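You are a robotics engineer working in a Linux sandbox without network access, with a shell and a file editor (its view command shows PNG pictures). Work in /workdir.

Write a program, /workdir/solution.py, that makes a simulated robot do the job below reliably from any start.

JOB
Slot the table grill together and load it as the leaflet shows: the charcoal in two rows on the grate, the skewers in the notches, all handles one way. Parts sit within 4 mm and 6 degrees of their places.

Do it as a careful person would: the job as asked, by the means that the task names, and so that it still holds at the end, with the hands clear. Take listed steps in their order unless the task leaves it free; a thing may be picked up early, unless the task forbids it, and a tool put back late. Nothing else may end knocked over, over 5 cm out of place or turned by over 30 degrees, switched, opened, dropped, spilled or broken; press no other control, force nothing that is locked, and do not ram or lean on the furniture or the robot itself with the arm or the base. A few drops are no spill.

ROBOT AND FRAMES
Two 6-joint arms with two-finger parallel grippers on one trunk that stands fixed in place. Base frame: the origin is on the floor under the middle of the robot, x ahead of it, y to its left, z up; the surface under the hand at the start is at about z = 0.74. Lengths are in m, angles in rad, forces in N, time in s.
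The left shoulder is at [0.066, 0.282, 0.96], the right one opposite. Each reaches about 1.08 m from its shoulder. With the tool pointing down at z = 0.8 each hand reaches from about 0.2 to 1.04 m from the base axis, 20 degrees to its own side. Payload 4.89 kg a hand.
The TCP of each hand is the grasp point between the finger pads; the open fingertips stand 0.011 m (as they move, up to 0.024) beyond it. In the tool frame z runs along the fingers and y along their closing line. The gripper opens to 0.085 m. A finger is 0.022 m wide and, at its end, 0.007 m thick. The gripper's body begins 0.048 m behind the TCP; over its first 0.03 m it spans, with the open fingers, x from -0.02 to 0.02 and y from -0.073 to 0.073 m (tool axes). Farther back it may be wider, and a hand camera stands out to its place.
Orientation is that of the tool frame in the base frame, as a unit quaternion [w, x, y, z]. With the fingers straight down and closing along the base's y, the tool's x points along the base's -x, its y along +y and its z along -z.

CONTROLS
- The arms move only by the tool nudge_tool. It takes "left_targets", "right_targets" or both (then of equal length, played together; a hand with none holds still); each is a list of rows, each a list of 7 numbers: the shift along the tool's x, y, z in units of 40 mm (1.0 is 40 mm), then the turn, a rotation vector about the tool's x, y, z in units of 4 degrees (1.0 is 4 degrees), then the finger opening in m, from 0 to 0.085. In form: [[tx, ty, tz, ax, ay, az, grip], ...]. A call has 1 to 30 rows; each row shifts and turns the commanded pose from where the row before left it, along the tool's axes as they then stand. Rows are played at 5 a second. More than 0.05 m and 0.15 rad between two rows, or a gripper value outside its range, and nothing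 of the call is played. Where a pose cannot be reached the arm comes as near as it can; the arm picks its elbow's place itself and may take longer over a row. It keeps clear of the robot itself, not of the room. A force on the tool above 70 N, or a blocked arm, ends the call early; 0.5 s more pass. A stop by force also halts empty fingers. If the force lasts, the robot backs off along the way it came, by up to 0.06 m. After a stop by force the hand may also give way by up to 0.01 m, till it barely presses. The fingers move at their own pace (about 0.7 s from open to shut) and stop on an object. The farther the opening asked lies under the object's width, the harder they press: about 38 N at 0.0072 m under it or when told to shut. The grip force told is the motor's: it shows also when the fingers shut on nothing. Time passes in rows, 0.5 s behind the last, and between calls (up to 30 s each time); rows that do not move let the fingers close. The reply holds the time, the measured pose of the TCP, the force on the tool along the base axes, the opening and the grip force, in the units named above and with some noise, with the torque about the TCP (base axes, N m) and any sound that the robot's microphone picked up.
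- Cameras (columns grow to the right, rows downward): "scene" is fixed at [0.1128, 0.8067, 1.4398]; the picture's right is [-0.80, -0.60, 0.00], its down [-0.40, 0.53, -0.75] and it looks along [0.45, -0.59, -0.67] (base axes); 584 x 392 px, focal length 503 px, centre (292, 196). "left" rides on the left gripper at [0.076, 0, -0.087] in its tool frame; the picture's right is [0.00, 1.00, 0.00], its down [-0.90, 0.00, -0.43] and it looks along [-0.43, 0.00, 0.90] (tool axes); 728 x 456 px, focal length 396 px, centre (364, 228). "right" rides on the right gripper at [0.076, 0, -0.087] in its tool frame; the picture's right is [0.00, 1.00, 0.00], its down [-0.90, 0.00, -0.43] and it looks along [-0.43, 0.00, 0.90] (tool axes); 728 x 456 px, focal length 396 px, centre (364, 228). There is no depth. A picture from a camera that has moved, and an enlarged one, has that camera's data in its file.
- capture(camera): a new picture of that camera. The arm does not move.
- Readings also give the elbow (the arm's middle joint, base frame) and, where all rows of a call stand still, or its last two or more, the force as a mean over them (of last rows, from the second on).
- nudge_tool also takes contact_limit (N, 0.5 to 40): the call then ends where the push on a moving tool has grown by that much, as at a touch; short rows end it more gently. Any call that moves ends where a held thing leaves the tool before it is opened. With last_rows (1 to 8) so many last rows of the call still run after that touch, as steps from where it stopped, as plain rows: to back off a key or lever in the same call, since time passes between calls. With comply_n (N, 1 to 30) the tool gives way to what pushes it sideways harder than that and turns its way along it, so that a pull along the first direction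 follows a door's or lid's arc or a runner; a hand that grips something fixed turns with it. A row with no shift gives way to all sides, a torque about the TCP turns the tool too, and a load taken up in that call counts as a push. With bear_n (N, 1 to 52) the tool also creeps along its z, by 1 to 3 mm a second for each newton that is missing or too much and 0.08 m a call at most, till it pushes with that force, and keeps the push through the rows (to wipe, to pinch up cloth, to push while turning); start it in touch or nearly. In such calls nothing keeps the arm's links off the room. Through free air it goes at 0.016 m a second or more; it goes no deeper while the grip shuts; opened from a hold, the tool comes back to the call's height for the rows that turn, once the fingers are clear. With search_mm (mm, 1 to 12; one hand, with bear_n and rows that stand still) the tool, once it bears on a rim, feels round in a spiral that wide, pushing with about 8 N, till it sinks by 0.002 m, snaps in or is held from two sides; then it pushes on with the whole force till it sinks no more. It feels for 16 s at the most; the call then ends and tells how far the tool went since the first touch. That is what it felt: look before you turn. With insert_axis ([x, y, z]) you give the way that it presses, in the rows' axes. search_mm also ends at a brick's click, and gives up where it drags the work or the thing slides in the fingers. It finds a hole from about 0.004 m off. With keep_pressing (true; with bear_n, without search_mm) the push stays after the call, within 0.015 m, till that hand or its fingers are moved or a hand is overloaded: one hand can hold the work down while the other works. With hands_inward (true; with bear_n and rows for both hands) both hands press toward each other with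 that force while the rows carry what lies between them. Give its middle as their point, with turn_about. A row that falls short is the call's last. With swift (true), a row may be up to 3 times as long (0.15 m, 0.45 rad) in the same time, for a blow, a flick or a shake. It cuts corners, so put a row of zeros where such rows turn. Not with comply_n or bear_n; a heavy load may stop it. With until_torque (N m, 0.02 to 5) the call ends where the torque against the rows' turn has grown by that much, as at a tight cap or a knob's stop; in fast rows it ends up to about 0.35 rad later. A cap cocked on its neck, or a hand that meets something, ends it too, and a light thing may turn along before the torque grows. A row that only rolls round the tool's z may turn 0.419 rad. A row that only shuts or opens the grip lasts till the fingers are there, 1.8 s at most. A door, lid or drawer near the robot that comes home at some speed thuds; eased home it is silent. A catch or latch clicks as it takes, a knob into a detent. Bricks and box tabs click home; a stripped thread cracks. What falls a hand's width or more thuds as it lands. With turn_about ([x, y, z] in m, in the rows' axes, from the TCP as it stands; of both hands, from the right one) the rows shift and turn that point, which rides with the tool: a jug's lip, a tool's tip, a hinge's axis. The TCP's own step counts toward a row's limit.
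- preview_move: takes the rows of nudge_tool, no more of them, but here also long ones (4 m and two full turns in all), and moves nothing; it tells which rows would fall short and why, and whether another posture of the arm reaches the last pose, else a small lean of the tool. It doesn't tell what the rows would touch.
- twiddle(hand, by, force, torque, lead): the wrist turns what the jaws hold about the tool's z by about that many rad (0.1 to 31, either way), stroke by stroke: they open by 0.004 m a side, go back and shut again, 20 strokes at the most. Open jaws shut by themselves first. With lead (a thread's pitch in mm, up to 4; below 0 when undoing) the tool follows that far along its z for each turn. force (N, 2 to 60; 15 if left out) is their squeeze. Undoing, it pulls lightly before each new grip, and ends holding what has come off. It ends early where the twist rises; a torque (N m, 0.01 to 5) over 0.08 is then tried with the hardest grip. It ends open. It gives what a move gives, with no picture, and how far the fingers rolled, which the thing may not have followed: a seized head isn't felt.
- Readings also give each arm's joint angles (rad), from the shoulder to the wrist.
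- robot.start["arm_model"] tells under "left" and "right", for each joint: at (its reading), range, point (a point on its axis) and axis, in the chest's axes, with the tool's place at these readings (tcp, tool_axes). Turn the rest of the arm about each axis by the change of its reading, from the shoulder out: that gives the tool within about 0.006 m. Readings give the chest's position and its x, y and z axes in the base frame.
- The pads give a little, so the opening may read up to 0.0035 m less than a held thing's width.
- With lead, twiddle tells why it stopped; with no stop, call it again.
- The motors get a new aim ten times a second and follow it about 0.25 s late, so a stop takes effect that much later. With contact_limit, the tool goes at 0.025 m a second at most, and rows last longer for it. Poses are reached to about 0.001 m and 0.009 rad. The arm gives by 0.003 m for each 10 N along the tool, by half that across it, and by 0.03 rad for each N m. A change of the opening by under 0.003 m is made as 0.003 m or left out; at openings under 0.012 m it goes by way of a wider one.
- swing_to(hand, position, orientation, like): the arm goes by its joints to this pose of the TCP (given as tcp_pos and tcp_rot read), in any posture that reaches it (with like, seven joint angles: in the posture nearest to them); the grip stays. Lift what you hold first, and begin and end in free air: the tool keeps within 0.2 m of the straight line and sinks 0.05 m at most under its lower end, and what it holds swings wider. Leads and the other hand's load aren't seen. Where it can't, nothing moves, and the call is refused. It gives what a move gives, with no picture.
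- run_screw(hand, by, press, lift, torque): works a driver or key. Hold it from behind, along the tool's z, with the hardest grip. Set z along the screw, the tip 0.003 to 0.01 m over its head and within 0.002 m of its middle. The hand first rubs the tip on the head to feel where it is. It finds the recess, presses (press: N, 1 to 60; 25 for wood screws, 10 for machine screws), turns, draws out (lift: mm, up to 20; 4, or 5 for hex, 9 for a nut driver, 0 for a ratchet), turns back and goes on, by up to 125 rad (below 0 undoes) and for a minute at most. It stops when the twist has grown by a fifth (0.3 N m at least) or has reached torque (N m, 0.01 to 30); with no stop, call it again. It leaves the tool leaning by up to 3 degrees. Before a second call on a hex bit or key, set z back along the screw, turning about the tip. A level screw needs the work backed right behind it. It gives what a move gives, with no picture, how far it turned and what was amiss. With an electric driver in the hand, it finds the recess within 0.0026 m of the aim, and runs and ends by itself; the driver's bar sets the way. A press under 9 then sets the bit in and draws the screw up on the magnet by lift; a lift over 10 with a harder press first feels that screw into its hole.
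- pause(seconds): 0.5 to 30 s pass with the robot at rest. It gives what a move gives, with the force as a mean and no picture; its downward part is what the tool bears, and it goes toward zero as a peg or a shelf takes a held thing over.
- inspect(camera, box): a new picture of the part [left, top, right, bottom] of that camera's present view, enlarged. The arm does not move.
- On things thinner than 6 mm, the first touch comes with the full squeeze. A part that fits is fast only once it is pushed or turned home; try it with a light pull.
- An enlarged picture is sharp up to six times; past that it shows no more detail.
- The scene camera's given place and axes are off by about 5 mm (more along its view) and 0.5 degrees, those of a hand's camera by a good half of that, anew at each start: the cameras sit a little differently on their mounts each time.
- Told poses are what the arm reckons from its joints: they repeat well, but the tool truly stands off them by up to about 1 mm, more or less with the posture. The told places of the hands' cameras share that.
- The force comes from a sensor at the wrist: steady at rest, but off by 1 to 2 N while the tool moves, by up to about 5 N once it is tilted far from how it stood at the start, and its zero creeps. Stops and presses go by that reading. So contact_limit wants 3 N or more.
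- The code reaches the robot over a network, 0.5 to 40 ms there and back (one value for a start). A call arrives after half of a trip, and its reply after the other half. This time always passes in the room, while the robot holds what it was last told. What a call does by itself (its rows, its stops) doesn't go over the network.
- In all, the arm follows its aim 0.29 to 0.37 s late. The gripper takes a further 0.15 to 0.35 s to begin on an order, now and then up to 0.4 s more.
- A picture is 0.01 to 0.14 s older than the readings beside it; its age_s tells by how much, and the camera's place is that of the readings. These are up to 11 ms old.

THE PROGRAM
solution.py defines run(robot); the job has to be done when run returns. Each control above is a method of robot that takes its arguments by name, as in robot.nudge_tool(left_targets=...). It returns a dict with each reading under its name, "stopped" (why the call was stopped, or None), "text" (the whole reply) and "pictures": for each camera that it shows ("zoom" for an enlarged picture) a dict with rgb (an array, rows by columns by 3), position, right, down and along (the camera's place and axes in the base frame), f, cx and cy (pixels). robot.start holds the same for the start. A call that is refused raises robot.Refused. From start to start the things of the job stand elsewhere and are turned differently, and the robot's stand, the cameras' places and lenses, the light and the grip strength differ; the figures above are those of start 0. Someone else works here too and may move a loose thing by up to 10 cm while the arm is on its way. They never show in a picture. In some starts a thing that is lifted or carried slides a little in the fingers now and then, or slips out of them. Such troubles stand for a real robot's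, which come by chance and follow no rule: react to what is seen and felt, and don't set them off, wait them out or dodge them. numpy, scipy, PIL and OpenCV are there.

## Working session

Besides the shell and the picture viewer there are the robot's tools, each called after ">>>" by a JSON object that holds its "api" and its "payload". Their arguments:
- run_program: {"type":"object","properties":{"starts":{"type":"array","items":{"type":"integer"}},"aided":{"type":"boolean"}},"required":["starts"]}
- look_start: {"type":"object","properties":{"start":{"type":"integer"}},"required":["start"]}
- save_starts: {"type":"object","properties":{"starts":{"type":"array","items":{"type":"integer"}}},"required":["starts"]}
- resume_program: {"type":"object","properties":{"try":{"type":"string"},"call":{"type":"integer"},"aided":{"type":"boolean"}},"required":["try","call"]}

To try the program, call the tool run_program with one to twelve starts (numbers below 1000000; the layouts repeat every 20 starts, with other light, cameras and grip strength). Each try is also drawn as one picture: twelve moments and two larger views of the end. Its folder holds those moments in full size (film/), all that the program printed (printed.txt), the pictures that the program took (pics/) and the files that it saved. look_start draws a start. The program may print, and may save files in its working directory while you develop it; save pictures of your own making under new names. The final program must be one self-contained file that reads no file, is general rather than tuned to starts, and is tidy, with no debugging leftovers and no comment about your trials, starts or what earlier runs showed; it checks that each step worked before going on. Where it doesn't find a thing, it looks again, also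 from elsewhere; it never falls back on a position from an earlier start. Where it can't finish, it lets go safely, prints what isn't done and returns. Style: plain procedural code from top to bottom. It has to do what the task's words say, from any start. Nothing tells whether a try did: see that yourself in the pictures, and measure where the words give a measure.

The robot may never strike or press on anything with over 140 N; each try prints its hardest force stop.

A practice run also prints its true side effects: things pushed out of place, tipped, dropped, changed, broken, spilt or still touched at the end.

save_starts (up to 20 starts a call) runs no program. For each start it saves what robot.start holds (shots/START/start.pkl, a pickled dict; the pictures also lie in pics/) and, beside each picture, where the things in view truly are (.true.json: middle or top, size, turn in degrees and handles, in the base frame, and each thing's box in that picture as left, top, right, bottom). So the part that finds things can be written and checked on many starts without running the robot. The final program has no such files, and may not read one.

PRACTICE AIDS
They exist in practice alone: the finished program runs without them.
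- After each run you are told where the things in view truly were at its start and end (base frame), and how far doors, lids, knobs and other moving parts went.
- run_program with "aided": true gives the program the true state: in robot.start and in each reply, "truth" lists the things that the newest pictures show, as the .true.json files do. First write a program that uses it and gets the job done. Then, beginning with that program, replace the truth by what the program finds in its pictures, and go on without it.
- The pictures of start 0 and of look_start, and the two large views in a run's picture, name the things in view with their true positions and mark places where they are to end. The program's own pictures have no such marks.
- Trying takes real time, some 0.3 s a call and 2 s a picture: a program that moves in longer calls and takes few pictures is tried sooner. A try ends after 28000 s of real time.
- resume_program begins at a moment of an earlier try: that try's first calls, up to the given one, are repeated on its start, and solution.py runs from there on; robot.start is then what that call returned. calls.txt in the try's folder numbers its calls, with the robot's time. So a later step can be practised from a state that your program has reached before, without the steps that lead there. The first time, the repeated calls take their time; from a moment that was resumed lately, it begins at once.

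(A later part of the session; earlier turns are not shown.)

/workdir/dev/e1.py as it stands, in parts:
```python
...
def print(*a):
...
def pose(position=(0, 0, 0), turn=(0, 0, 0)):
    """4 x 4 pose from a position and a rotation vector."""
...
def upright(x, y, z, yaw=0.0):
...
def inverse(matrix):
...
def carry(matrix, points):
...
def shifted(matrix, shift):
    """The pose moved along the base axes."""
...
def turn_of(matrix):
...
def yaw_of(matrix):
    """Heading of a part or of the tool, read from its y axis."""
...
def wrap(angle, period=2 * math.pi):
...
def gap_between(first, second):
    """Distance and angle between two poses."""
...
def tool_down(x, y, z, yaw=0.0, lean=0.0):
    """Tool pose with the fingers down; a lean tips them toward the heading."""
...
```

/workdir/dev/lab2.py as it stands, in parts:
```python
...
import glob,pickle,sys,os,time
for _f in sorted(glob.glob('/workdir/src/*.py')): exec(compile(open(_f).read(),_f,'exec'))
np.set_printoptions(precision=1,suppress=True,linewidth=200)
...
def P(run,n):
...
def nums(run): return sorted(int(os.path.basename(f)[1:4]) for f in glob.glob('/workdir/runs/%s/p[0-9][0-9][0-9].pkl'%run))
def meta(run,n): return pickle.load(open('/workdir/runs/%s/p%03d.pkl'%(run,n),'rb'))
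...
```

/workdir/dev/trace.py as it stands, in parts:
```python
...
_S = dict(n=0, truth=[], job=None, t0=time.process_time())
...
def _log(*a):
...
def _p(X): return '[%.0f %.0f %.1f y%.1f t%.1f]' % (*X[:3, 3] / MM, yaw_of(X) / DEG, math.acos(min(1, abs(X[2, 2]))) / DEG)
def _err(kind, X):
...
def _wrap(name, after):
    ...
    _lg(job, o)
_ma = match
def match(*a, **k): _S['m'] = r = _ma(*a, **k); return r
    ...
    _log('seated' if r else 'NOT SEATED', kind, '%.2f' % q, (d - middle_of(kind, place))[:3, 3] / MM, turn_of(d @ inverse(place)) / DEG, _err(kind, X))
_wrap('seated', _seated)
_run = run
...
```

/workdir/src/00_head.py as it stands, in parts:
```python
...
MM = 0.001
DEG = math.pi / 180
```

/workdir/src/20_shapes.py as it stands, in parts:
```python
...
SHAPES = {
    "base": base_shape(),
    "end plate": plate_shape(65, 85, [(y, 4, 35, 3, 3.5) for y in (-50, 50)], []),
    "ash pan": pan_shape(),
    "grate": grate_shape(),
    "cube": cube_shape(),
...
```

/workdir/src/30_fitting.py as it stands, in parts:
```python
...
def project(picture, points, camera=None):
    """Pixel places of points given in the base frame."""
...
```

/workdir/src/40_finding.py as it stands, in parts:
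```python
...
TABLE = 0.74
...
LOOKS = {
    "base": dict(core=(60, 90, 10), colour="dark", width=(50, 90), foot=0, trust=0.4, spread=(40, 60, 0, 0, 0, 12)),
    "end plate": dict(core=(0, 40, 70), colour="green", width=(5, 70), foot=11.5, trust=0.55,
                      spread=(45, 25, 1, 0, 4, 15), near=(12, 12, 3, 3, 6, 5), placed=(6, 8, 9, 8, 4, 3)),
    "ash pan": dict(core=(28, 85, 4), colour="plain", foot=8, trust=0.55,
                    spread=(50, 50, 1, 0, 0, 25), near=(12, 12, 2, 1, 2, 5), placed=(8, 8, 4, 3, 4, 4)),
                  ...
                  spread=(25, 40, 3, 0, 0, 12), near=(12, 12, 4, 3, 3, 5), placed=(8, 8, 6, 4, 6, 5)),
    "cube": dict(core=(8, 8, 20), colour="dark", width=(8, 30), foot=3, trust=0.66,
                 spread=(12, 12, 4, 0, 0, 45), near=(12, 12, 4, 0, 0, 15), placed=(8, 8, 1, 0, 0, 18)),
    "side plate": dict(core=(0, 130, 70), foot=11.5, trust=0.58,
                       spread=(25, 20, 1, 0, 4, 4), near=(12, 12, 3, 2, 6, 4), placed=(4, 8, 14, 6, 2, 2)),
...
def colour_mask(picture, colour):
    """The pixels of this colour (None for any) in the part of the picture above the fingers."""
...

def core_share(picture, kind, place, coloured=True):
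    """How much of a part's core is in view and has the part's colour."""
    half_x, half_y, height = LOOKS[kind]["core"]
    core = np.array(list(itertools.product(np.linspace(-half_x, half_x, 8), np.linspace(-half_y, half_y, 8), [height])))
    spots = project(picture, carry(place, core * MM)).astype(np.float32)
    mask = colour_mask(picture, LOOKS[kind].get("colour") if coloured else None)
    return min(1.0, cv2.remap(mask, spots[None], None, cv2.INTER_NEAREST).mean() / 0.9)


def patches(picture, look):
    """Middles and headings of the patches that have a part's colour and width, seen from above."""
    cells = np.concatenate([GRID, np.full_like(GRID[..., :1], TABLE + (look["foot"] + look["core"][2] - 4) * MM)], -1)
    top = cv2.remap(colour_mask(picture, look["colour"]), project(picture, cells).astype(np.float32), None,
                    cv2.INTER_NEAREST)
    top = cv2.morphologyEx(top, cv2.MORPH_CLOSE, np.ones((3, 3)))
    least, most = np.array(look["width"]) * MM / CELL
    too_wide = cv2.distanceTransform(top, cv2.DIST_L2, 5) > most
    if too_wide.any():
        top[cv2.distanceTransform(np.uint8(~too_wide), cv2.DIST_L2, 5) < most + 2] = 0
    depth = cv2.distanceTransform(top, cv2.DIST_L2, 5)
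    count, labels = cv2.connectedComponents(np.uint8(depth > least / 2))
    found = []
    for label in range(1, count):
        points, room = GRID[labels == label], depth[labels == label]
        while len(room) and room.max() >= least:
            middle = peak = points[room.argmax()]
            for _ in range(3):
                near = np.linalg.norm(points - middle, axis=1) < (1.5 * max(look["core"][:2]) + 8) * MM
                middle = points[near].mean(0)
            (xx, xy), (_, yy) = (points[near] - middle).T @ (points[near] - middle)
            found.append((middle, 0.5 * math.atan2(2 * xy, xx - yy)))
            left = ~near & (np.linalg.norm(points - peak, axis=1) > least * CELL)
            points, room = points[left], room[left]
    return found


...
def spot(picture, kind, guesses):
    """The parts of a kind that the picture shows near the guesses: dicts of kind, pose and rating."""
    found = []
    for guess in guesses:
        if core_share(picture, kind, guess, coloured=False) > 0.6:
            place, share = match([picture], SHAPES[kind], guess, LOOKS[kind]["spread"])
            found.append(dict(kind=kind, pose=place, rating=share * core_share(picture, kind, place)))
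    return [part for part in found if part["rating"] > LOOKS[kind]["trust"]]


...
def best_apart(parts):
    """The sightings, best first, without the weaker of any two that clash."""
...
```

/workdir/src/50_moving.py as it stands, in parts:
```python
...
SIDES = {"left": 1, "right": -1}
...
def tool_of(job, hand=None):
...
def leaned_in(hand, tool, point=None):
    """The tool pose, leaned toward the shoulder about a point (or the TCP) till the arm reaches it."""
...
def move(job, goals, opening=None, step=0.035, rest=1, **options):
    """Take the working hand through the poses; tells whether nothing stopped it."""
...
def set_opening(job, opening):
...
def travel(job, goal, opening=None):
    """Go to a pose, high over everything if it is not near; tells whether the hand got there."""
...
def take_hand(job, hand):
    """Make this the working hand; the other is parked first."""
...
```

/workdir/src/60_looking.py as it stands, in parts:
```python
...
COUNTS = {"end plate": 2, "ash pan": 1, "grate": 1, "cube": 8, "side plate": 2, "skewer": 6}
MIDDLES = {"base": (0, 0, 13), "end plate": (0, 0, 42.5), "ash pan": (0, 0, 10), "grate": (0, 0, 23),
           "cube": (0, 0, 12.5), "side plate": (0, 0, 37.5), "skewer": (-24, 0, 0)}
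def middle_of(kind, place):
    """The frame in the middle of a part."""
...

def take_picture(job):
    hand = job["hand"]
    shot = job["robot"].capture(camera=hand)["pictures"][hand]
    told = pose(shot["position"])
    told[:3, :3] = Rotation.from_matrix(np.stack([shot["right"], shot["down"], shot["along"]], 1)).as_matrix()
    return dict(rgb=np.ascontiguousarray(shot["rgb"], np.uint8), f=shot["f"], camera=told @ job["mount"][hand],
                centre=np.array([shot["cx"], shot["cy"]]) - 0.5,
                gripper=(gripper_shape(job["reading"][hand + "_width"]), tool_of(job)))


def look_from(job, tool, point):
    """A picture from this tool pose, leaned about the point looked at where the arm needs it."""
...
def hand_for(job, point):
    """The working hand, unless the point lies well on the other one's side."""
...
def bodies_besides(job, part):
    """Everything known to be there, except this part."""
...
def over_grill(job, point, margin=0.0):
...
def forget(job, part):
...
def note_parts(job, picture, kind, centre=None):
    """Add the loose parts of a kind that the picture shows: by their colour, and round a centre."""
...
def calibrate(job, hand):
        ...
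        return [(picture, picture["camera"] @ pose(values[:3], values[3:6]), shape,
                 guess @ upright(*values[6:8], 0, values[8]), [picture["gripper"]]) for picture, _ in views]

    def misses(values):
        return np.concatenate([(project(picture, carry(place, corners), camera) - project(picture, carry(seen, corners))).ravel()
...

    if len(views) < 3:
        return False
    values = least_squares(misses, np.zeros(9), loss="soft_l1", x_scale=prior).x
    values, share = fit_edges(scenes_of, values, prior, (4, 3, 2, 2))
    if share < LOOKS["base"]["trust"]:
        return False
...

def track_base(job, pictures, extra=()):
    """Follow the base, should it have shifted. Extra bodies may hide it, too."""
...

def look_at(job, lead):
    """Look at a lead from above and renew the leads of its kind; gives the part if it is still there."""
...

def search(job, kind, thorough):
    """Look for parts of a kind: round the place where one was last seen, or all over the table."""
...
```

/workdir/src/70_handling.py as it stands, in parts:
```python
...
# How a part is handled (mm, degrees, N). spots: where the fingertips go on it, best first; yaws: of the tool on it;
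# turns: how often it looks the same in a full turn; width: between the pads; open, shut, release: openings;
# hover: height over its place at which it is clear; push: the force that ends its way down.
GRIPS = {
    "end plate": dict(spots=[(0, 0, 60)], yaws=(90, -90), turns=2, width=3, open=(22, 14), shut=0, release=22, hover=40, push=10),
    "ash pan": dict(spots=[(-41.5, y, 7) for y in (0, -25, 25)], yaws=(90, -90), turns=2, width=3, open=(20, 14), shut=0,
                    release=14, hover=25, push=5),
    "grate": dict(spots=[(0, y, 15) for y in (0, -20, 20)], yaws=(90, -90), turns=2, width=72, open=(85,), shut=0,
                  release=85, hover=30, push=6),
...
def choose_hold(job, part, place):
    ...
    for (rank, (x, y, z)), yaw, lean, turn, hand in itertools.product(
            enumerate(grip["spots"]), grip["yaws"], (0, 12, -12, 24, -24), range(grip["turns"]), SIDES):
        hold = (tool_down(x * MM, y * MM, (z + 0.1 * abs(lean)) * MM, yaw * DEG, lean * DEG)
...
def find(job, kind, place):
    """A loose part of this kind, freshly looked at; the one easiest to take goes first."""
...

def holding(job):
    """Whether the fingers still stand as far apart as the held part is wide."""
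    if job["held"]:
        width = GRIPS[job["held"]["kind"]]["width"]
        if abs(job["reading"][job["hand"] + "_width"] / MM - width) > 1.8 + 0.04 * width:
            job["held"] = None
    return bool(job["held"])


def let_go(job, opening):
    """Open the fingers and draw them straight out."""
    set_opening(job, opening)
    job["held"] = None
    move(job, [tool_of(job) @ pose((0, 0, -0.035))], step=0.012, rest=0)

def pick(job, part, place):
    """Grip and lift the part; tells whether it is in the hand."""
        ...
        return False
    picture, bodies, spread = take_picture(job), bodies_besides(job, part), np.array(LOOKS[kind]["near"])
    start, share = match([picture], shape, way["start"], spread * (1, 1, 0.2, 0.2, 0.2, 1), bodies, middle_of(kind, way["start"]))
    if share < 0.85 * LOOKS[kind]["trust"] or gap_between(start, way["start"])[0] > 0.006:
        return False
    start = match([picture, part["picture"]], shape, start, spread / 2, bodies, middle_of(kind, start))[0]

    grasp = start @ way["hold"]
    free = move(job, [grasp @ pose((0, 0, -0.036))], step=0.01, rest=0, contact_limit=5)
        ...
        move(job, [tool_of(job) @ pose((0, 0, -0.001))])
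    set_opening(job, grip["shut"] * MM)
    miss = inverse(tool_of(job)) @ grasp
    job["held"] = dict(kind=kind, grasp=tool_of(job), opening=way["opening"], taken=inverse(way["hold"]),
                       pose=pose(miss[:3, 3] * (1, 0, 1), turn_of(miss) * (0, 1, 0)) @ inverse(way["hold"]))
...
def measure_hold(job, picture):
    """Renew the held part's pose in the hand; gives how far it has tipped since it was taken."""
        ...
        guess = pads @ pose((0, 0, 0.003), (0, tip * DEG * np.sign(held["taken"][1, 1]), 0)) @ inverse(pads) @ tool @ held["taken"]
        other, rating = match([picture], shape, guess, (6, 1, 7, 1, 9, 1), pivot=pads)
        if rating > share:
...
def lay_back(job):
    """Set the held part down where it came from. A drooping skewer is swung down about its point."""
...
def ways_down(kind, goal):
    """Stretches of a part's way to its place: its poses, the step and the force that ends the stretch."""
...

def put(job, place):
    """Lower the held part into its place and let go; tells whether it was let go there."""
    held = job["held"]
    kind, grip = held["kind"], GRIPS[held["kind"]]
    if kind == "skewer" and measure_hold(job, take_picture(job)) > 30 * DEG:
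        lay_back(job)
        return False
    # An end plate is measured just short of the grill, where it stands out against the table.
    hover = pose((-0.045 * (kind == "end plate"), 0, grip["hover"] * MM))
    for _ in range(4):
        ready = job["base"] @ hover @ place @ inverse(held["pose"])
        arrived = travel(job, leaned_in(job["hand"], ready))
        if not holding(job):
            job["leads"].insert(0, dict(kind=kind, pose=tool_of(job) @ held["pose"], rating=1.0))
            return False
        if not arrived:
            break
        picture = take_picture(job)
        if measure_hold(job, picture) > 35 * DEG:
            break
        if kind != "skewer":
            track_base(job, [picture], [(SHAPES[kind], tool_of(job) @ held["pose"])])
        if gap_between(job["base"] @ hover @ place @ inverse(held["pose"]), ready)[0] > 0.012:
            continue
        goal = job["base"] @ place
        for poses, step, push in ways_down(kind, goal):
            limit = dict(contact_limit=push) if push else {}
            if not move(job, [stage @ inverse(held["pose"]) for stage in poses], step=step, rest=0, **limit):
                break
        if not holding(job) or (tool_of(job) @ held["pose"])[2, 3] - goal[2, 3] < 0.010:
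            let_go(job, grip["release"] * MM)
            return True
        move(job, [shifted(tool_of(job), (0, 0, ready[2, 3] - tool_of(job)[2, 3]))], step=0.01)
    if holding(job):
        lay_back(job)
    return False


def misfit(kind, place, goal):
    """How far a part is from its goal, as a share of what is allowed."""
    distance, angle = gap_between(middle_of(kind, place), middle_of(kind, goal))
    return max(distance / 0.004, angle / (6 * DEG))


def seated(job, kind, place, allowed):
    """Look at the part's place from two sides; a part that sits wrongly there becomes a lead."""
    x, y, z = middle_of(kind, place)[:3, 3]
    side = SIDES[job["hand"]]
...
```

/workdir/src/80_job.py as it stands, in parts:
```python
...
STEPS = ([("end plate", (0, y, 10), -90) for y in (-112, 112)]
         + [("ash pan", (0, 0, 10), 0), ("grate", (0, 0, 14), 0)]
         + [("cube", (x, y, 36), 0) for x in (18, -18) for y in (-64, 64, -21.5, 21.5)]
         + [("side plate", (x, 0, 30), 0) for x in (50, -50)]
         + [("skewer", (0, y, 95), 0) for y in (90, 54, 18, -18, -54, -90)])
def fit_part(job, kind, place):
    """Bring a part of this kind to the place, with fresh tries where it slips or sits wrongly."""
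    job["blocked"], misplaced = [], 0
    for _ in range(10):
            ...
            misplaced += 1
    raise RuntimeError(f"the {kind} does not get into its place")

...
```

```bash
cd /workdir && cat > dev/ed.py <<'EOF'
def sub(f,a,b):
    f='/workdir/src/'+f if not f.startswith('/') else f
    s=open(f).read(); assert s.count(a)==1,(f,s.count(a),a[:60]); open(f,'w').write(s.replace(a,b))
def between(f,a,b,new):
    f='/workdir/src/'+f if not f.startswith('/') else f
    s=open(f).read(); i=s.index(a); j=s.index(b,i+1) if b else len(s); open(f,'w').write(s[:i]+new+s[j:])
EOF
python - <<'EOF'
exec(open('/workdir/dev/ed.py').read())
F='40_finding.py'
between(F,'def core_share','def patches','''def core_share(picture, kind, place, colour):
    """How much of a part's core is in view and has this colour."""
    half_x, half_y, height = LOOKS[kind]["core"]
    core = np.array(list(itertools.product(np.linspace(-half_x, half_x, 8), np.linspace(-half_y, half_y, 8), [height])))
    spots = project(picture, carry(place, core * MM)).astype(np.float32)
    return min(1.0, cv2.remap(colour_mask(picture, colour), spots[None], None, cv2.INTER_NEAREST).mean() / 0.9)


''')
sub(F,'core_share(picture, kind, guess, coloured=False) > 0.6','core_share(picture, kind, guess, None) > 0.6')
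sub(F,'''            found.append(dict(kind=kind, pose=place, rating=share * core_share(picture, kind, place)))''',
'''            found.append(dict(kind=kind, pose=place, rating=share * core_share(picture, kind, place, LOOKS[kind]["colour"])))''')
sub(F,'"side plate": dict(core=(0, 130, 70), foot','"side plate": dict(core=(0, 130, 70), colour=None, foot')
sub(F,'core=(8, 8, 20), colour="dark", width=(8, 30), foot=3','core=(7.5, 7.5, 23), colour="dark", width=(8, 30), foot=2')
F='60_looking.py'
between(F,'def look_at','def search','''def sight(job, pictures, kind, guess, spread):
    """The part that the pictures show within the spread round a guess: a dict of kind, pose and rating."""
    bodies = bodies_besides(job, dict(kind=kind, pose=guess))
    place, rating = match(pictures, SHAPES[kind], guess, spread, bodies, middle_of(kind, guess))
    if not over_grill(job, middle_of(kind, place)[:3, 3]):
        rating *= max(core_share(picture, kind, place, LOOKS[kind]["colour"]) for picture in pictures)
    elif kind == "cube":
        # Everything on the grill is dark; a cube's top is plain where the grate is striped.
        rating = (rating + np.mean([core_share(picture, kind, place, "plain") for picture in pictures])) / 2
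    part = dict(kind=kind, pose=place, rating=rating, picture=pictures[0])
    if any(other == kind and misfit(kind, place, job["base"] @ spot) < 1 for other, spot in job["placed"]):
        part["rating"] = 0.0
    return part


def look_at(job, lead):
    """Look at a lead from above and renew the leads of its kind; gives the part if it is still there."""
    kind, point = lead["kind"], middle_of(lead["kind"], lead["pose"])[:3, 3]
    take_hand(job, hand_for(job, point))
    aside = 0.06 * SIDES[job["hand"]] if kind == "skewer" else 0.0
    picture = look_from(job, tool_down(point[0] - 0.015, point[1] + aside, point[2] + 0.21), point)
    forget(job, lead)
    part = sight(job, [picture], kind, lead["pose"], LOOKS[kind]["near"])
    if kind in ("cube", "skewer"):
        job["leads"] = [other for other in job["leads"] if other["kind"] != kind or over_grill(job, other["pose"][:3, 3])
                        or core_share(picture, kind, other["pose"], None) < 1]
    found = part["rating"] > LOOKS[kind]["trust"]
    note_parts(job, picture, kind, None if found else lead["pose"])
    if not found:
        return None
    forget(job, part)
    job["leads"] = best_apart(job["leads"] + [part])
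    return part


''')
sub(F,'def take_picture','''def misfit(kind, place, goal):
    """How far a part is from its goal, as a share of what is allowed."""
    turns = TURNS[kind]
    goal = goal @ upright(0, 0, 0, (yaw_of(place) - yaw_of(goal)) - wrap(yaw_of(place) - yaw_of(goal), 2 * math.pi / turns))
    distance, angle = gap_between(middle_of(kind, place), middle_of(kind, goal))
    return max(distance / 0.004, angle / (6 * DEG))


def take_picture''')
sub(F,'MIDDLES = {','TURNS = {"end plate": 2, "ash pan": 2, "grate": 2, "cube": 4, "side plate": 2, "skewer": 1}\nMIDDLES = {')
F='70_handling.py'
s=open('/workdir/src/'+F).read()
import re
s=re.sub(r' turns=\d,','',s).replace('range(grip["turns"])','range(TURNS[kind])').replace('grip["turns"]','TURNS[kind]').replace('# turns: how often it looks the same in a full turn; width','# width')
open('/workdir/src/'+F,'w').write(s)
between(F,'def holding','def let_go','''def holding(job):
    """Whether the fingers still stand as far apart as the held part is wide. A lost part is sought below the hand."""
    held = job["held"]
    if held:
        kind, width = held["kind"], GRIPS[held["kind"]]["width"]
        if abs(job["reading"][job["hand"] + "_width"] / MM - width) > 1.8 + 0.04 * width:
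            last = tool_of(job) @ held["pose"]
            below = upright(*last[:2, 3], TABLE + LOOKS[kind]["foot"] * MM, yaw_of(last))
            job["leads"].insert(0, dict(kind=kind, pose=below, rating=1.0))
            job["last seen"][kind], job["held"] = below, None
    return bool(job["held"])


''')
between(F,'    picture, bodies, spread = take_picture(job)','    grasp = start @ way["hold"]','''    picture, bodies, spread = take_picture(job), bodies_besides(job, part), np.array(LOOKS[kind]["near"])
    start, share = match([picture], shape, way["start"], spread * (1, 1, 0.2, 0.2, 0.2, 1), bodies, middle_of(kind, way["start"]))
    if share < 0.75 * LOOKS[kind]["trust"] or gap_between(start, way["start"])[0] > 0.006:
        return False
    start = match([picture, part["picture"]], shape, start, spread * (0.5, 0.5, 1.5, 1, 1, 0.5), bodies, middle_of(kind, start))[0]

''')
sub(F,'''    set_opening(job, grip["shut"] * MM)
''','''    set_opening(job, grip["shut"] * MM)
    forget(job, part)
''')
sub(F,'''        return False
    forget(job, part)
    return True
''','''        return False
    return True
''')
sub(F,'''guess, (6, 1, 7, 1, 9, 1), pivot=pads)''','''guess, (1, 1, 7, 0, 0, 1) if held["kind"] == "cube" else (6, 1, 7, 1, 9, 1), pivot=pads)''')
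between(F,'def put',None,'''def put(job, place):
    """Lower the held part into its place and let go. What does not go in is laid back."""
    held = job["held"]
    kind, grip = held["kind"], GRIPS[held["kind"]]
    if kind == "skewer" and measure_hold(job, take_picture(job)) > 30 * DEG:
        lay_back(job)
        return
    # An end plate is measured just short of the grill, where it stands out against the table.
    hover = pose((-0.045 * (kind == "end plate"), 0, grip["hover"] * MM))
    for _ in range(3):
        ready = job["base"] @ hover @ place @ inverse(held["pose"])
        if not (travel(job, leaned_in(job["hand"], ready)) and holding(job)):
            break
        picture = take_picture(job)
        if measure_hold(job, picture) > 35 * DEG:
            break
        if kind != "skewer":
            track_base(job, [picture], [(SHAPES[kind], tool_of(job) @ held["pose"])])
        if gap_between(job["base"] @ hover @ place @ inverse(held["pose"]), ready)[0] > 0.012:
            continue
        goal = job["base"] @ place
        for poses, step, push in ways_down(kind, goal):
            limit = dict(contact_limit=push) if push else {}
            if not move(job, [stage @ inverse(held["pose"]) for stage in poses], step=step, rest=0, **limit):
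                break
        if not holding(job) or (tool_of(job) @ held["pose"])[2, 3] - goal[2, 3] < 0.010:
            let_go(job, grip["release"] * MM)
            return
        move(job, [shifted(tool_of(job), (0, 0, ready[2, 3] - tool_of(job)[2, 3]))], step=0.01)
    if holding(job):
        lay_back(job)


def seated(job, kind, place, allowed):
    """Look at the part's place from two sides; a part that sits wrongly there becomes a lead."""
    x, y, z = middle_of(kind, place)[:3, 3]
    side = SIDES[job["hand"]]
    point = carry(job["base"], (x, y, z))
    pictures = [look_from(job, job["base"] @ tool_down(x - 0.02, y / 2 + aside, max(z + 0.18, 0.22)), point)
                for aside in (-0.05 * side, 0.05 * side)]
    track_base(job, pictures, [(SHAPES[kind], job["base"] @ place)])
    goal = job["base"] @ place
    for scale in (0.3, 1, 2.5):
        part = sight(job, pictures[::-1], kind, goal, np.array(LOOKS[kind]["placed"]) * scale)
        if part["rating"] > LOOKS[kind]["trust"]:
            job["leads"] = [lead for lead in job["leads"] if not over_grill(job, lead["pose"][:3, 3])]
            if misfit(kind, part["pose"], goal) < allowed:
                return True
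            job["leads"].insert(0, dict(part, rating=1.0))
            break
    return False
''')
F='80_job.py'
between(F,'    job["blocked"], misplaced','    raise RuntimeError(f"the {kind} does','''    job["blocked"], allowed = [], 0.8
    for _ in range(10):
        part = find(job, kind, place)
        if not part:
            raise RuntimeError(f"no loose {kind} is to be seen")
        if pick(job, part, place):
            put(job, place)
            if seated(job, kind, place, allowed):
                job["placed"].append((kind, place))
                return
            allowed += 0.1
''')
T='/workdir/dev/trace.py'
between(T,'_ma = match','_wrap(\'seated\'','''_si = sight
def sight(*a, **k): _S['m'] = r = _si(*a, **k); return r
def _seated(r, job, kind, place, allowed):
    X, q = _S['m']['pose'], _S['m']['rating']; d = inverse(job['base']) @ middle_of(kind, X)
    _log('seated' if r else 'NOT SEATED', kind, '%.2f' % q, (d - middle_of(kind, place))[:3, 3] / MM, turn_of(d @ inverse(place)) / DEG, _err(kind, X))
_ho = holding
def holding(job):
    h = job['held']; r = _ho(job)
    if h and not r: _log('  LOST', h['kind'], _p(tool_of(job) @ h['pose']), 'from', _p(h['grasp'] @ h['taken']), 'w %.1f' % (job['reading'][job['hand'] + '_width'] / MM))
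    return r
''')
EOF
dev/build.sh; cat > tmp/a4.py <<'EOF'
exec(open('/workdir/dev/lab2.py').read())
np.set_printoptions(precision=2)
for run in ('013_start120','013_start123','013_start133'):
    A=[];B=[];C=[]
    for n in nums(run):
        m=meta(run,n)
        if 'seated' not in m['by'] or 'seated' not in meta(run,n-1)['by']: continue
        job=m['job'];k=len(job['placed'])
        if not 4<=k<=11: continue
        pics=[P(run,n),P(run,n-1)]
        for i in range(k,min(k+2,12)):
            X=job['base']@upright(*np.array(STEPS[i][1])*MM)
            if i>k: job['placed']=job['placed']+[('cube',upright(*np.array(STEPS[k][1])*MM))]
            r=[sight(job,pics,'cube',X,np.array(LOOKS['cube']['placed'])*s)['rating'] for s in ((0.3,) if i==k else (0.3,1,2.5))]
            (A if i==k else B).append(max(r))
    print(run,'present',np.array(A),'absent',np.array(B))
EOF
python tmp/a4.py
```

```text
1232 solution.py
013_start120 present [0.91 0.94 0.92 0.94 0.87 0.87 0.87 0.85] absent [0.37 0.36 0.33 0.36 0.41 0.35 0.35]
013_start123 present [0.93 0.9  0.92 0.93 0.86 0.82] absent [0.39 0.35 0.32 0.42 0.41 0.25]
013_start133 present [0.9  0.91 0.93 0.94 0.86 0.85 0.86 0.86] absent [0.38 0.38 0.32 0.4  0.39 0.36 0.31]
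```

>>> {"api": "run_program", "payload": {"starts": [122,124,125,126,127,128,129,130,131,132,136,139], "aided": true}}

```text
start 122: the program ran to its end; ended at 870 s after 449 calls; force stops 0; side effects: none; picture: runs/014_start122/film.png
truly, at the start (base frame, m): grill base middle [0.659, 0.13, 0.753], turned -90.0 degrees; green end plate middle [0.698, 0.435, 0.794], turned -90.0 degrees; notched side plate middle [0.766, 0.435, 0.789], turned -90.0 degrees; green end plate middle [0.664, 0.435, 0.794], turned -90.0 degrees; notched side plate middle [0.732, 0.435, 0.789], turned -90.0 degrees; ash pan middle [0.597, 0.435, 0.758], turned -90.0 degrees; fire grate middle [0.494, 0.435, 0.771], turned -90.0 degrees; charcoal cube middle [0.559, 0.265, 0.752], turned 94.0 degrees; charcoal cube middle [0.474, 0.158, 0.756], turned -88.0 degrees; charcoal cube middle [0.474, 0.102, 0.756], turned -92.0 degrees; charcoal cube middle [0.427, -0.016, 0.752], turned 94.0 degrees; charcoal cube middle [0.771, 0.091, 0.752], turned -21.0 degrees; charcoal cube middle [0.524, 0.158, 0.756], turned -93.0 degrees; charcoal cube middle [0.524, 0.102, 0.756], turned -86.0 degrees; charcoal cube middle [0.425, 0.242, 0.752], turned 1.0 degrees; beef skewer middle [0.619, -0.07, 0.76], turned -89.0 degrees
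truly, at the end (base frame, m): grill base middle [0.659, 0.13, 0.753], turned -90.0 degrees; green end plate middle [0.659, 0.018, 0.792], turned 0.0 degrees; notched side plate middle [0.609, 0.13, 0.807], turned -90.0 degrees; green end plate middle [0.659, 0.242, 0.792], turned 0.0 degrees; notched side plate middle [0.71, 0.13, 0.807], turned -90.0 degrees; ash pan middle [0.658, 0.129, 0.76], turned -90.0 degrees; fire grate middle [0.658, 0.131, 0.777], turned -90.0 degrees; charcoal cube middle [0.641, 0.153, 0.788], turned 90.0 degrees; charcoal cube middle [0.676, 0.107, 0.788], turned -90.0 degrees; charcoal cube middle [0.678, 0.065, 0.788], turned -90.0 degrees; charcoal cube middle [0.64, 0.066, 0.788], turned 90.0 degrees; charcoal cube middle [0.641, 0.109, 0.788], turned 0.0 degrees; charcoal cube middle [0.676, 0.151, 0.788], turned -90.0 degrees; charcoal cube middle [0.676, 0.194, 0.788], turned -90.0 degrees; charcoal cube middle [0.641, 0.196, 0.788], turned 0.0 degrees; beef skewer middle [0.633, 0.184, 0.835], turned -90.0 degrees

start 124: the program ran to its end; ended at 881 s after 453 calls; force stops 0; side effects: none; picture: runs/014_start124/film.png
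truly, at the start (base frame, m): grill base middle [0.603, -0.029, 0.753], turned -91.0 degrees; green end plate middle [0.643, 0.285, 0.794], turned -88.0 degrees; notched side plate middle [0.711, 0.287, 0.789], turned -88.0 degrees; green end plate middle [0.609, 0.284, 0.794], turned -88.0 degrees; notched side plate middle [0.677, 0.286, 0.789], turned -88.0 degrees; ash pan middle [0.542, 0.281, 0.758], turned -88.0 degrees; fire grate middle [0.439, 0.278, 0.771], turned -88.0 degrees; charcoal cube middle [0.735, 0.021, 0.752], turned 140.0 degrees; charcoal cube middle [0.42, 0.013, 0.756], turned -90.0 degrees; charcoal cube middle [0.418, -0.043, 0.756], turned -94.0 degrees; charcoal cube middle [0.456, -0.158, 0.752], turned 100.0 degrees; charcoal cube middle [0.473, 0.067, 0.756], turned -91.0 degrees; charcoal cube middle [0.47, 0.011, 0.756], turned -95.0 degrees; charcoal cube middle [0.468, -0.045, 0.756], turned -88.0 degrees; charcoal cube middle [0.383, -0.296, 0.752], turned -68.0 degrees; beef skewer middle [0.566, -0.215, 0.76], turned -90.0 degrees
truly, at the end (base frame, m): grill base middle [0.603, -0.029, 0.753], turned -91.0 degrees; green end plate middle [0.602, -0.141, 0.792], turned -1.0 degrees; notched side plate middle [0.553, -0.028, 0.807], turned 89.0 degrees; green end plate middle [0.604, 0.083, 0.792], turned -1.0 degrees; notched side plate middle [0.653, -0.029, 0.807], turned 89.0 degrees; ash pan middle [0.602, -0.029, 0.76], turned 89.0 degrees; fire grate middle [0.604, -0.027, 0.777], turned 90.0 degrees; charcoal cube middle [0.585, -0.008, 0.788], turned 179.0 degrees; charcoal cube middle [0.622, 0.036, 0.788], turned -91.0 degrees; charcoal cube middle [0.62, -0.051, 0.788], turned -91.0 degrees; charcoal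 cube middle [0.586, 0.035, 0.788], turned 89.0 degrees; charcoal cube middle [0.62, -0.091, 0.788], turned -91.0 degrees; charcoal cube middle [0.584, -0.093, 0.788], turned -91.0 degrees; charcoal cube middle [0.621, -0.008, 0.788], turned -91.0 degrees; charcoal cube middle [0.585, -0.051, 0.788], turned -91.0 degrees; beef skewer middle [0.578, 0.062, 0.835], turned -91.0 degrees

start 125: the simulator could not run this start; take another

start 126: the simulator could not run this start; take another

start 127: the program ran to its end; ended at 891 s after 460 calls; force stops 0; side effects: none; picture: runs/014_start127/film.png
truly, at the start (base frame, m): grill base middle [0.722, -0.021, 0.753], turned -98.0 degrees; green end plate middle [0.748, 0.285, 0.794], turned -90.0 degrees; notched side plate middle [0.816, 0.285, 0.789], turned -90.0 degrees; green end plate middle [0.714, 0.285, 0.794], turned -90.0 degrees; notched side plate middle [0.782, 0.285, 0.789], turned -90.0 degrees; ash pan middle [0.647, 0.285, 0.758], turned -90.0 degrees; fire grate middle [0.544, 0.285, 0.771], turned -90.0 degrees; charcoal cube middle [0.488, -0.259, 0.752], turned -71.0 degrees; charcoal cube middle [0.524, 0.008, 0.756], turned -88.0 degrees; charcoal cube middle [0.524, -0.048, 0.756], turned -92.0 degrees; charcoal cube middle [0.571, 0.076, 0.756], turned 84.0 degrees; charcoal cube middle [0.567, -0.09, 0.756], turned 115.0 degrees; charcoal cube middle [0.574, 0.008, 0.756], turned -93.0 degrees; charcoal cube middle [0.574, -0.048, 0.756], turned -86.0 degrees; charcoal cube middle [0.478, -0.019, 0.752], turned 161.0 degrees; beef skewer middle [0.666, -0.215, 0.76], turned -90.0 degrees
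truly, at the end (base frame, m): grill base middle [0.722, -0.021, 0.753], turned -98.0 degrees; green end plate middle [0.708, -0.132, 0.792], turned 172.0 degrees; notched side plate middle [0.772, -0.027, 0.807], turned -98.0 degrees; green end plate middle [0.737, 0.09, 0.792], turned -8.0 degrees; notched side plate middle [0.673, -0.014, 0.807], turned -97.0 degrees; ash pan middle [0.722, -0.02, 0.76], turned -98.0 degrees; fire grate middle [0.722, -0.018, 0.777], turned -98.0 degrees; charcoal cube middle [0.707, 0.002, 0.788], turned -97.0 degrees; charcoal cube middle [0.742, 0.004, 0.788], turned -98.0 degrees; charcoal cube middle [0.748, 0.047, 0.788], turned -97.0 degrees; charcoal cube middle [0.731, -0.083, 0.788], turned 82.0 degrees; charcoal cube middle [0.714, 0.046, 0.788], turned 172.0 degrees; charcoal cube middle [0.738, -0.039, 0.788], turned -98.0 degrees; charcoal cube middle [0.702, -0.04, 0.788], turned -98.0 degrees; charcoal cube middle [0.695, -0.082, 0.788], turned 171.0 degrees; beef skewer middle [0.708, 0.072, 0.835], turned -98.0 degrees

start 128: the program ran to its end; ended at 879 s after 456 calls; force stops 0; side effects: none; picture: runs/014_start128/film.png
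truly, at the start (base frame, m): grill base middle [0.661, 0.025, 0.753], turned -91.0 degrees; green end plate middle [0.698, 0.335, 0.794], turned -90.0 degrees; notched side plate middle [0.766, 0.335, 0.789], turned -90.0 degrees; green end plate middle [0.664, 0.335, 0.794], turned -90.0 degrees; notched side plate middle [0.732, 0.335, 0.789], turned -90.0 degrees; ash pan middle [0.597, 0.335, 0.758], turned -90.0 degrees; fire grate middle [0.494, 0.335, 0.771], turned -90.0 degrees; charcoal cube middle [0.518, 0.108, 0.756], turned 23.0 degrees; charcoal cube middle [0.474, 0.058, 0.756], turned -88.0 degrees; charcoal cube middle [0.474, 0.002, 0.756], turned -92.0 degrees; charcoal cube middle [0.474, -0.054, 0.756], turned -85.0 degrees; charcoal cube middle [0.425, 0.144, 0.752], turned 8.0 degrees; charcoal cube middle [0.524, 0.058, 0.756], turned -93.0 degrees; charcoal cube middle [0.524, 0.002, 0.756], turned -86.0 degrees; charcoal cube middle [0.443, -0.121, 0.752], turned 111.0 degrees; beef skewer middle [0.421, -0.296, 0.752], turned -179.0 degrees
truly, at the end (base frame, m): grill base middle [0.661, 0.025, 0.753], turned -91.0 degrees; green end plate middle [0.661, 0.137, 0.792], turned -1.0 degrees; notched side plate middle [0.711, 0.024, 0.807], turned -90.0 degrees; green end plate middle [0.66, -0.087, 0.792], turned 0.0 degrees; notched side plate middle [0.611, 0.025, 0.807], turned -90.0 degrees; ash pan middle [0.661, 0.026, 0.76], turned 90.0 degrees; fire grate middle [0.661, 0.028, 0.777], turned -90.0 degrees; charcoal cube middle [0.643, 0.004, 0.788], turned -1.0 degrees; charcoal cube middle [0.679, -0.038, 0.788], turned -91.0 degrees; charcoal cube middle [0.68, 0.091, 0.788], turned -90.0 degrees; charcoal cube middle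 [0.679, 0.048, 0.788], turned -91.0 degrees; charcoal cube middle [0.643, -0.04, 0.788], turned -2.0 degrees; charcoal cube middle [0.643, 0.047, 0.788], turned -90.0 degrees; charcoal cube middle [0.679, 0.004, 0.788], turned -91.0 degrees; charcoal cube middle [0.643, 0.09, 0.788], turned 90.0 degrees; beef skewer middle [0.634, -0.029, 0.835], turned 89.0 degrees

start 129: the simulator could not run this start; take another

start 130: the program ran to its end; ended at 889 s after 461 calls; force stops 0; side effects: none; picture: runs/014_start130/film.png
truly, at the start (base frame, m): grill base middle [0.659, -0.02, 0.753], turned -90.0 degrees; green end plate middle [0.698, 0.285, 0.794], turned -90.0 degrees; notched side plate middle [0.766, 0.285, 0.789], turned -90.0 degrees; green end plate middle [0.664, 0.285, 0.794], turned -90.0 degrees; notched side plate middle [0.732, 0.285, 0.789], turned -90.0 degrees; ash pan middle [0.597, 0.285, 0.758], turned -90.0 degrees; fire grate middle [0.494, 0.285, 0.771], turned -90.0 degrees; charcoal cube middle [0.419, -0.155, 0.752], turned -106.0 degrees; charcoal cube middle [0.48, -0.053, 0.756], turned -80.0 degrees; charcoal cube middle [0.441, -0.26, 0.752], turned -72.0 degrees; charcoal cube middle [0.556, 0.112, 0.752], turned 160.0 degrees; charcoal cube middle [0.518, 0.013, 0.756], turned -81.0 degrees; charcoal cube middle [0.529, -0.042, 0.756], turned -74.0 degrees; charcoal cube middle [0.773, 0.071, 0.752], turned -158.0 degrees; beef skewer middle [0.623, -0.218, 0.76], turned -88.0 degrees; beef skewer middle [0.625, -0.262, 0.76], turned -88.0 degrees
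truly, at the end (base frame, m): grill base middle [0.659, -0.02, 0.753], turned -90.0 degrees; green end plate middle [0.66, -0.132, 0.792], turned 0.0 degrees; notched side plate middle [0.709, -0.02, 0.808], turned 90.0 degrees; green end plate middle [0.658, 0.092, 0.792], turned 0.0 degrees; notched side plate middle [0.609, -0.02, 0.807], turned -90.0 degrees; ash pan middle [0.659, -0.02, 0.76], turned 90.0 degrees; fire grate middle [0.658, -0.017, 0.777], turned -90.0 degrees; charcoal cube middle [0.641, -0.083, 0.788], turned -92.0 degrees; charcoal cube middle [0.674, -0.039, 0.788], turned -90.0 degrees; charcoal cube middle [0.675, -0.082, 0.788], turned -90.0 degrees; charcoal cube middle [0.641, 0.046, 0.788], turned -90.0 degrees; charcoal cube middle [0.641, 0.002, 0.788], turned 90.0 degrees; charcoal cube middle [0.676, 0.004, 0.788], turned -90.0 degrees; charcoal cube middle [0.675, 0.047, 0.788], turned -90.0 degrees; charcoal cube middle [0.641, -0.041, 0.788], turned 180.0 degrees; beef skewer middle [0.633, 0.071, 0.835], turned -90.0 degrees

start 131: the program did not end by itself; ended at 89 s after 57 calls; force stops 0; side effects: none; picture: runs/014_start131/film.png
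truly, at the start (base frame, m): grill base middle [0.762, -0.033, 0.753], turned -89.0 degrees; green end plate middle [0.798, 0.285, 0.794], turned -90.0 degrees; notched side plate middle [0.866, 0.285, 0.789], turned -90.0 degrees; green end plate middle [0.764, 0.285, 0.794], turned -90.0 degrees; notched side plate middle [0.832, 0.285, 0.789], turned -90.0 degrees; ash pan middle [0.697, 0.285, 0.758], turned -90.0 degrees; fire grate middle [0.594, 0.285, 0.771], turned -90.0 degrees; charcoal cube middle [0.573, 0.118, 0.752], turned -177.0 degrees; charcoal cube middle [0.576, -0.002, 0.756], turned -85.0 degrees; charcoal cube middle [0.58, -0.058, 0.756], turned -89.0 degrees; charcoal cube middle [0.54, -0.187, 0.752], turned 140.0 degrees; charcoal cube middle [0.526, 0.129, 0.752], turned 177.0 degrees; charcoal cube middle [0.626, 0.001, 0.756], turned -90.0 degrees; charcoal cube middle [0.63, -0.055, 0.756], turned -83.0 degrees; charcoal cube middle [0.605, -0.099, 0.756], turned -15.0 degrees; beef skewer middle [0.715, -0.215, 0.76], turned -90.0 degrees
truly, at the end (base frame, m): grill base middle [0.762, -0.033, 0.753], turned -89.0 degrees; green end plate middle [0.798, 0.285, 0.794], turned -90.0 degrees; notched side plate middle [0.866, 0.285, 0.789], turned -90.0 degrees; green end plate middle [0.764, 0.285, 0.794], turned -90.0 degrees; notched side plate middle [0.832, 0.285, 0.789], turned -90.0 degrees; ash pan middle [0.697, 0.285, 0.758], turned -90.0 degrees; fire grate middle [0.594, 0.285, 0.771], turned -90.0 degrees; charcoal cube middle [0.573, 0.118, 0.752], turned -177.0 degrees; charcoal cube middle [0.576, -0.002, 0.756], turned -85.0 degrees; charcoal cube middle [0.58, -0.058, 0.756], turned -89.0 degrees; charcoal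 cube middle [0.54, -0.187, 0.752], turned 140.0 degrees; charcoal cube middle [0.626, 0.001, 0.756], turned -90.0 degrees; charcoal cube middle [0.63, -0.055, 0.756], turned -83.0 degrees; charcoal cube middle [0.605, -0.099, 0.756], turned -15.0 degrees; beef skewer middle [0.715, -0.215, 0.76], turned -90.0 degrees; beef skewer middle [0.715, -0.259, 0.76], turned -90.0 degrees

start 132: the program did not end by itself; ended at 87 s after 57 calls; force stops 0; side effects: none; picture: runs/014_start132/film.png
truly, at the start (base frame, m): grill base middle [0.608, -0.032, 0.753], turned -91.0 degrees; green end plate middle [0.644, 0.277, 0.794], turned -93.0 degrees; notched side plate middle [0.712, 0.273, 0.789], turned -93.0 degrees; green end plate middle [0.61, 0.279, 0.794], turned -93.0 degrees; notched side plate middle [0.678, 0.275, 0.789], turned -93.0 degrees; ash pan middle [0.543, 0.282, 0.758], turned -93.0 degrees; fire grate middle [0.44, 0.288, 0.771], turned -93.0 degrees; charcoal cube middle [0.723, 0.066, 0.752], turned -134.0 degrees; charcoal cube middle [0.432, 0.019, 0.756], turned -86.0 degrees; charcoal cube middle [0.433, -0.037, 0.756], turned -90.0 degrees; charcoal cube middle [0.488, -0.089, 0.756], turned 115.0 degrees; charcoal cube middle [0.418, -0.147, 0.752], turned -98.0 degrees; charcoal cube middle [0.482, 0.02, 0.756], turned -91.0 degrees; charcoal cube middle [0.483, -0.036, 0.756], turned -84.0 degrees; charcoal cube middle [0.718, -0.066, 0.752], turned 154.0 degrees; beef skewer middle [0.565, -0.215, 0.76], turned -90.0 degrees
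truly, at the end (base frame, m): grill base middle [0.608, -0.032, 0.753], turned -91.0 degrees; green end plate middle [0.644, 0.277, 0.794], turned -93.0 degrees; green end plate middle [0.61, 0.279, 0.794], turned -93.0 degrees; ash pan middle [0.543, 0.282, 0.758], turned -93.0 degrees; fire grate middle [0.44, 0.288, 0.771], turned -93.0 degrees; charcoal cube middle [0.723, 0.066, 0.752], turned -134.0 degrees; charcoal cube middle [0.432, 0.019, 0.756], turned -86.0 degrees; charcoal cube middle [0.433, -0.037, 0.756], turned -90.0 degrees; charcoal cube middle [0.488, -0.089, 0.756], turned 115.0 degrees; charcoal cube middle [0.418, -0.147, 0.752], turned -98.0 degrees; charcoal cube middle [0.482, 0.02, 0.756], turned -91.0 degrees; charcoal cube middle [0.483, -0.036, 0.756], turned -84.0 degrees; charcoal cube middle [0.718, -0.066, 0.752], turned 154.0 degrees; beef skewer middle [0.565, -0.215, 0.76], turned -90.0 degrees; beef skewer middle [0.565, -0.259, 0.76], turned -90.0 degrees; beef skewer middle [0.565, -0.303, 0.76], turned -90.0 degrees

start 136: the program did not end by itself; ended at 86 s after 57 calls; force stops 0; side effects: none; picture: runs/014_start136/film.png
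truly, at the start (base frame, m): grill base middle [0.606, -0.029, 0.753], turned -91.0 degrees; green end plate middle [0.648, 0.285, 0.794], turned -90.0 degrees; notched side plate middle [0.716, 0.285, 0.789], turned -90.0 degrees; green end plate middle [0.614, 0.285, 0.794], turned -90.0 degrees; notched side plate middle [0.682, 0.285, 0.789], turned -90.0 degrees; ash pan middle [0.547, 0.285, 0.758], turned -90.0 degrees; fire grate middle [0.444, 0.285, 0.771], turned -90.0 degrees; charcoal cube middle [0.424, 0.064, 0.756], turned -95.0 degrees; charcoal cube middle [0.424, 0.008, 0.756], turned -88.0 degrees; charcoal cube middle [0.424, -0.048, 0.756], turned -92.0 degrees; charcoal cube middle [0.377, -0.061, 0.752], turned -17.0 degrees; charcoal cube middle [0.783, 0.203, 0.752], turned -12.0 degrees; charcoal cube middle [0.474, 0.008, 0.756], turned -93.0 degrees; charcoal cube middle [0.474, -0.048, 0.756], turned -86.0 degrees; charcoal cube middle [0.73, -0.015, 0.752], turned -119.0 degrees; beef skewer middle [0.545, -0.217, 0.76], turned -90.0 degrees
truly, at the end (base frame, m): grill base middle [0.606, -0.029, 0.753], turned -91.0 degrees; notched side plate middle [0.716, 0.285, 0.789], turned -90.0 degrees; green end plate middle [0.614, 0.285, 0.794], turned -90.0 degrees; notched side plate middle [0.682, 0.285, 0.789], turned -90.0 degrees; ash pan middle [0.547, 0.285, 0.758], turned -90.0 degrees; fire grate middle [0.444, 0.285, 0.771], turned -90.0 degrees; charcoal cube middle [0.424, 0.064, 0.756], turned -95.0 degrees; charcoal cube middle [0.424, 0.008, 0.756], turned -88.0 degrees; charcoal cube middle [0.424, -0.048, 0.756], turned -92.0 degrees; charcoal cube middle [0.377, -0.061, 0.752], turned -17.0 degrees; charcoal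 cube middle [0.783, 0.203, 0.752], turned -12.0 degrees; charcoal cube middle [0.474, 0.008, 0.756], turned -93.0 degrees; charcoal cube middle [0.474, -0.048, 0.756], turned -86.0 degrees; charcoal cube middle [0.73, -0.015, 0.752], turned -119.0 degrees; beef skewer middle [0.545, -0.217, 0.76], turned -90.0 degrees; beef skewer middle [0.545, -0.261, 0.76], turned -90.0 degrees

start 139: the program ran to its end; ended at 845 s after 464 calls; force stops 0; side effects: none; picture: runs/014_start139/film.png
truly, at the start (base frame, m): grill base middle [0.751, 0.087, 0.753], turned -92.0 degrees; green end plate middle [0.798, 0.385, 0.794], turned -90.0 degrees; notched side plate middle [0.866, 0.385, 0.789], turned -90.0 degrees; green end plate middle [0.764, 0.385, 0.794], turned -90.0 degrees; notched side plate middle [0.832, 0.385, 0.789], turned -90.0 degrees; ash pan middle [0.697, 0.385, 0.758], turned -90.0 degrees; fire grate middle [0.596, 0.408, 0.771], turned -93.0 degrees; charcoal cube middle [0.525, 0.213, 0.752], turned 47.0 degrees; charcoal cube middle [0.574, 0.108, 0.756], turned -88.0 degrees; charcoal cube middle [0.574, 0.052, 0.756], turned -92.0 degrees; charcoal cube middle [0.635, -0.005, 0.756], turned 113.0 degrees; charcoal cube middle [0.569, -0.018, 0.756], turned 7.0 degrees; charcoal cube middle [0.624, 0.108, 0.756], turned -93.0 degrees; charcoal cube middle [0.624, 0.052, 0.756], turned -86.0 degrees; charcoal cube middle [0.874, 0.145, 0.752], turned 168.0 degrees; beef skewer middle [0.72, -0.101, 0.76], turned -89.0 degrees
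truly, at the end (base frame, m): grill base middle [0.751, 0.087, 0.753], turned -92.0 degrees; green end plate middle [0.755, 0.199, 0.792], turned -2.0 degrees; notched side plate middle [0.701, 0.09, 0.807], turned 88.0 degrees; green end plate middle [0.747, -0.025, 0.792], turned -2.0 degrees; notched side plate middle [0.801, 0.085, 0.807], turned 88.0 degrees; ash pan middle [0.751, 0.088, 0.76], turned 88.0 degrees; fire grate middle [0.751, 0.091, 0.777], turned -92.0 degrees; charcoal cube middle [0.77, 0.155, 0.788], turned 88.0 degrees; charcoal cube middle [0.766, 0.068, 0.788], turned -92.0 degrees; charcoal cube middle [0.73, 0.026, 0.788], turned -3.0 degrees; charcoal cube middle [0.769, 0.112, 0.788], turned 88.0 degrees; charcoal cube middle [0.737, 0.155, 0.788], turned -2.0 degrees; charcoal cube middle [0.734, 0.11, 0.788], turned -92.0 degrees; charcoal cube middle [0.732, 0.066, 0.788], turned -92.0 degrees; charcoal cube middle [0.766, 0.025, 0.788], turned 177.0 degrees; beef skewer middle [0.728, 0.143, 0.835], turned -92.0 degrees
```

```bash
cd /workdir; ls runs/ | tail -12; for s in 131 132 136; do d=runs/014_start$s; ls $d | grep -v "^p[0-9]" | tr '\n' ' '; echo; cat $d/printed.txt | tail -5; tail -2 $d/calls.txt | cut -c1-150; cat $d/log.txt | cut -c1-150; done; free -m; cat /sys/fs/cgroup/memory.max /sys/fs/cgroup/memory.events 2>/dev/null; df -h /workdir | tail -1; du -sh runs
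```

```text
014_start122
014_start124
014_start125
014_start126
014_start127
014_start128
014_start129
014_start130
014_start131
014_start132
014_start136
014_start139
calls.txt film film.png log.txt pics printed.txt solution.py 
56 89.2 s nudge_tool
57 89.3 s capture
  65 p021 calibrate right True [1.5 1.6 5.4] [762 -34 740.0 y0.4 t0.0] err [ 0.2 -0.7  0. ] ty-0.6 tt0
  89 p026 calibrate left True [0.  0.5 1.5] [762 -33 740.0 y0.3 t0.0] err [-0.4 -0.5  0. ] ty-0.7 tt0
calls.txt film film.png log.txt pics printed.txt solution.py 
56 86.8 s nudge_tool
57 86.8 s capture
  64 p021 calibrate right True [ 0.5  3.1 -2.7] [608 -31 740.0 y-0.7 t0.0] err [0.2 0.6 0. ] ty0.3 tt0
  87 p026 calibrate left True [-1.  -0.7  1.8] [609 -32 740.0 y-0.8 t0.0] err [0.5 0.4 0. ] ty0.2 tt0
calls.txt film film.png log.txt pics printed.txt solution.py 
56 85.9 s nudge_tool
57 85.9 s capture
  62 p021 calibrate right True [ 2.3  0.3 -3.6] [606 -29 740.0 y-0.7 t0.0] err [-0.4  0.3  0. ] ty0.3 tt0
  86 p026 calibrate left True [ 0.4  1.8 -2.2] [606 -28 740.0 y-0.6 t0.0] err [0.  0.9 0. ] ty0.4 tt0
               total        used        free      shared  buff/cache   available
Mem:            3984         364        3537          13         315        3620
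Swap:              0           0           0
/dev/vda        252G  5.7G   76G   7% /
4.2G	runs
```

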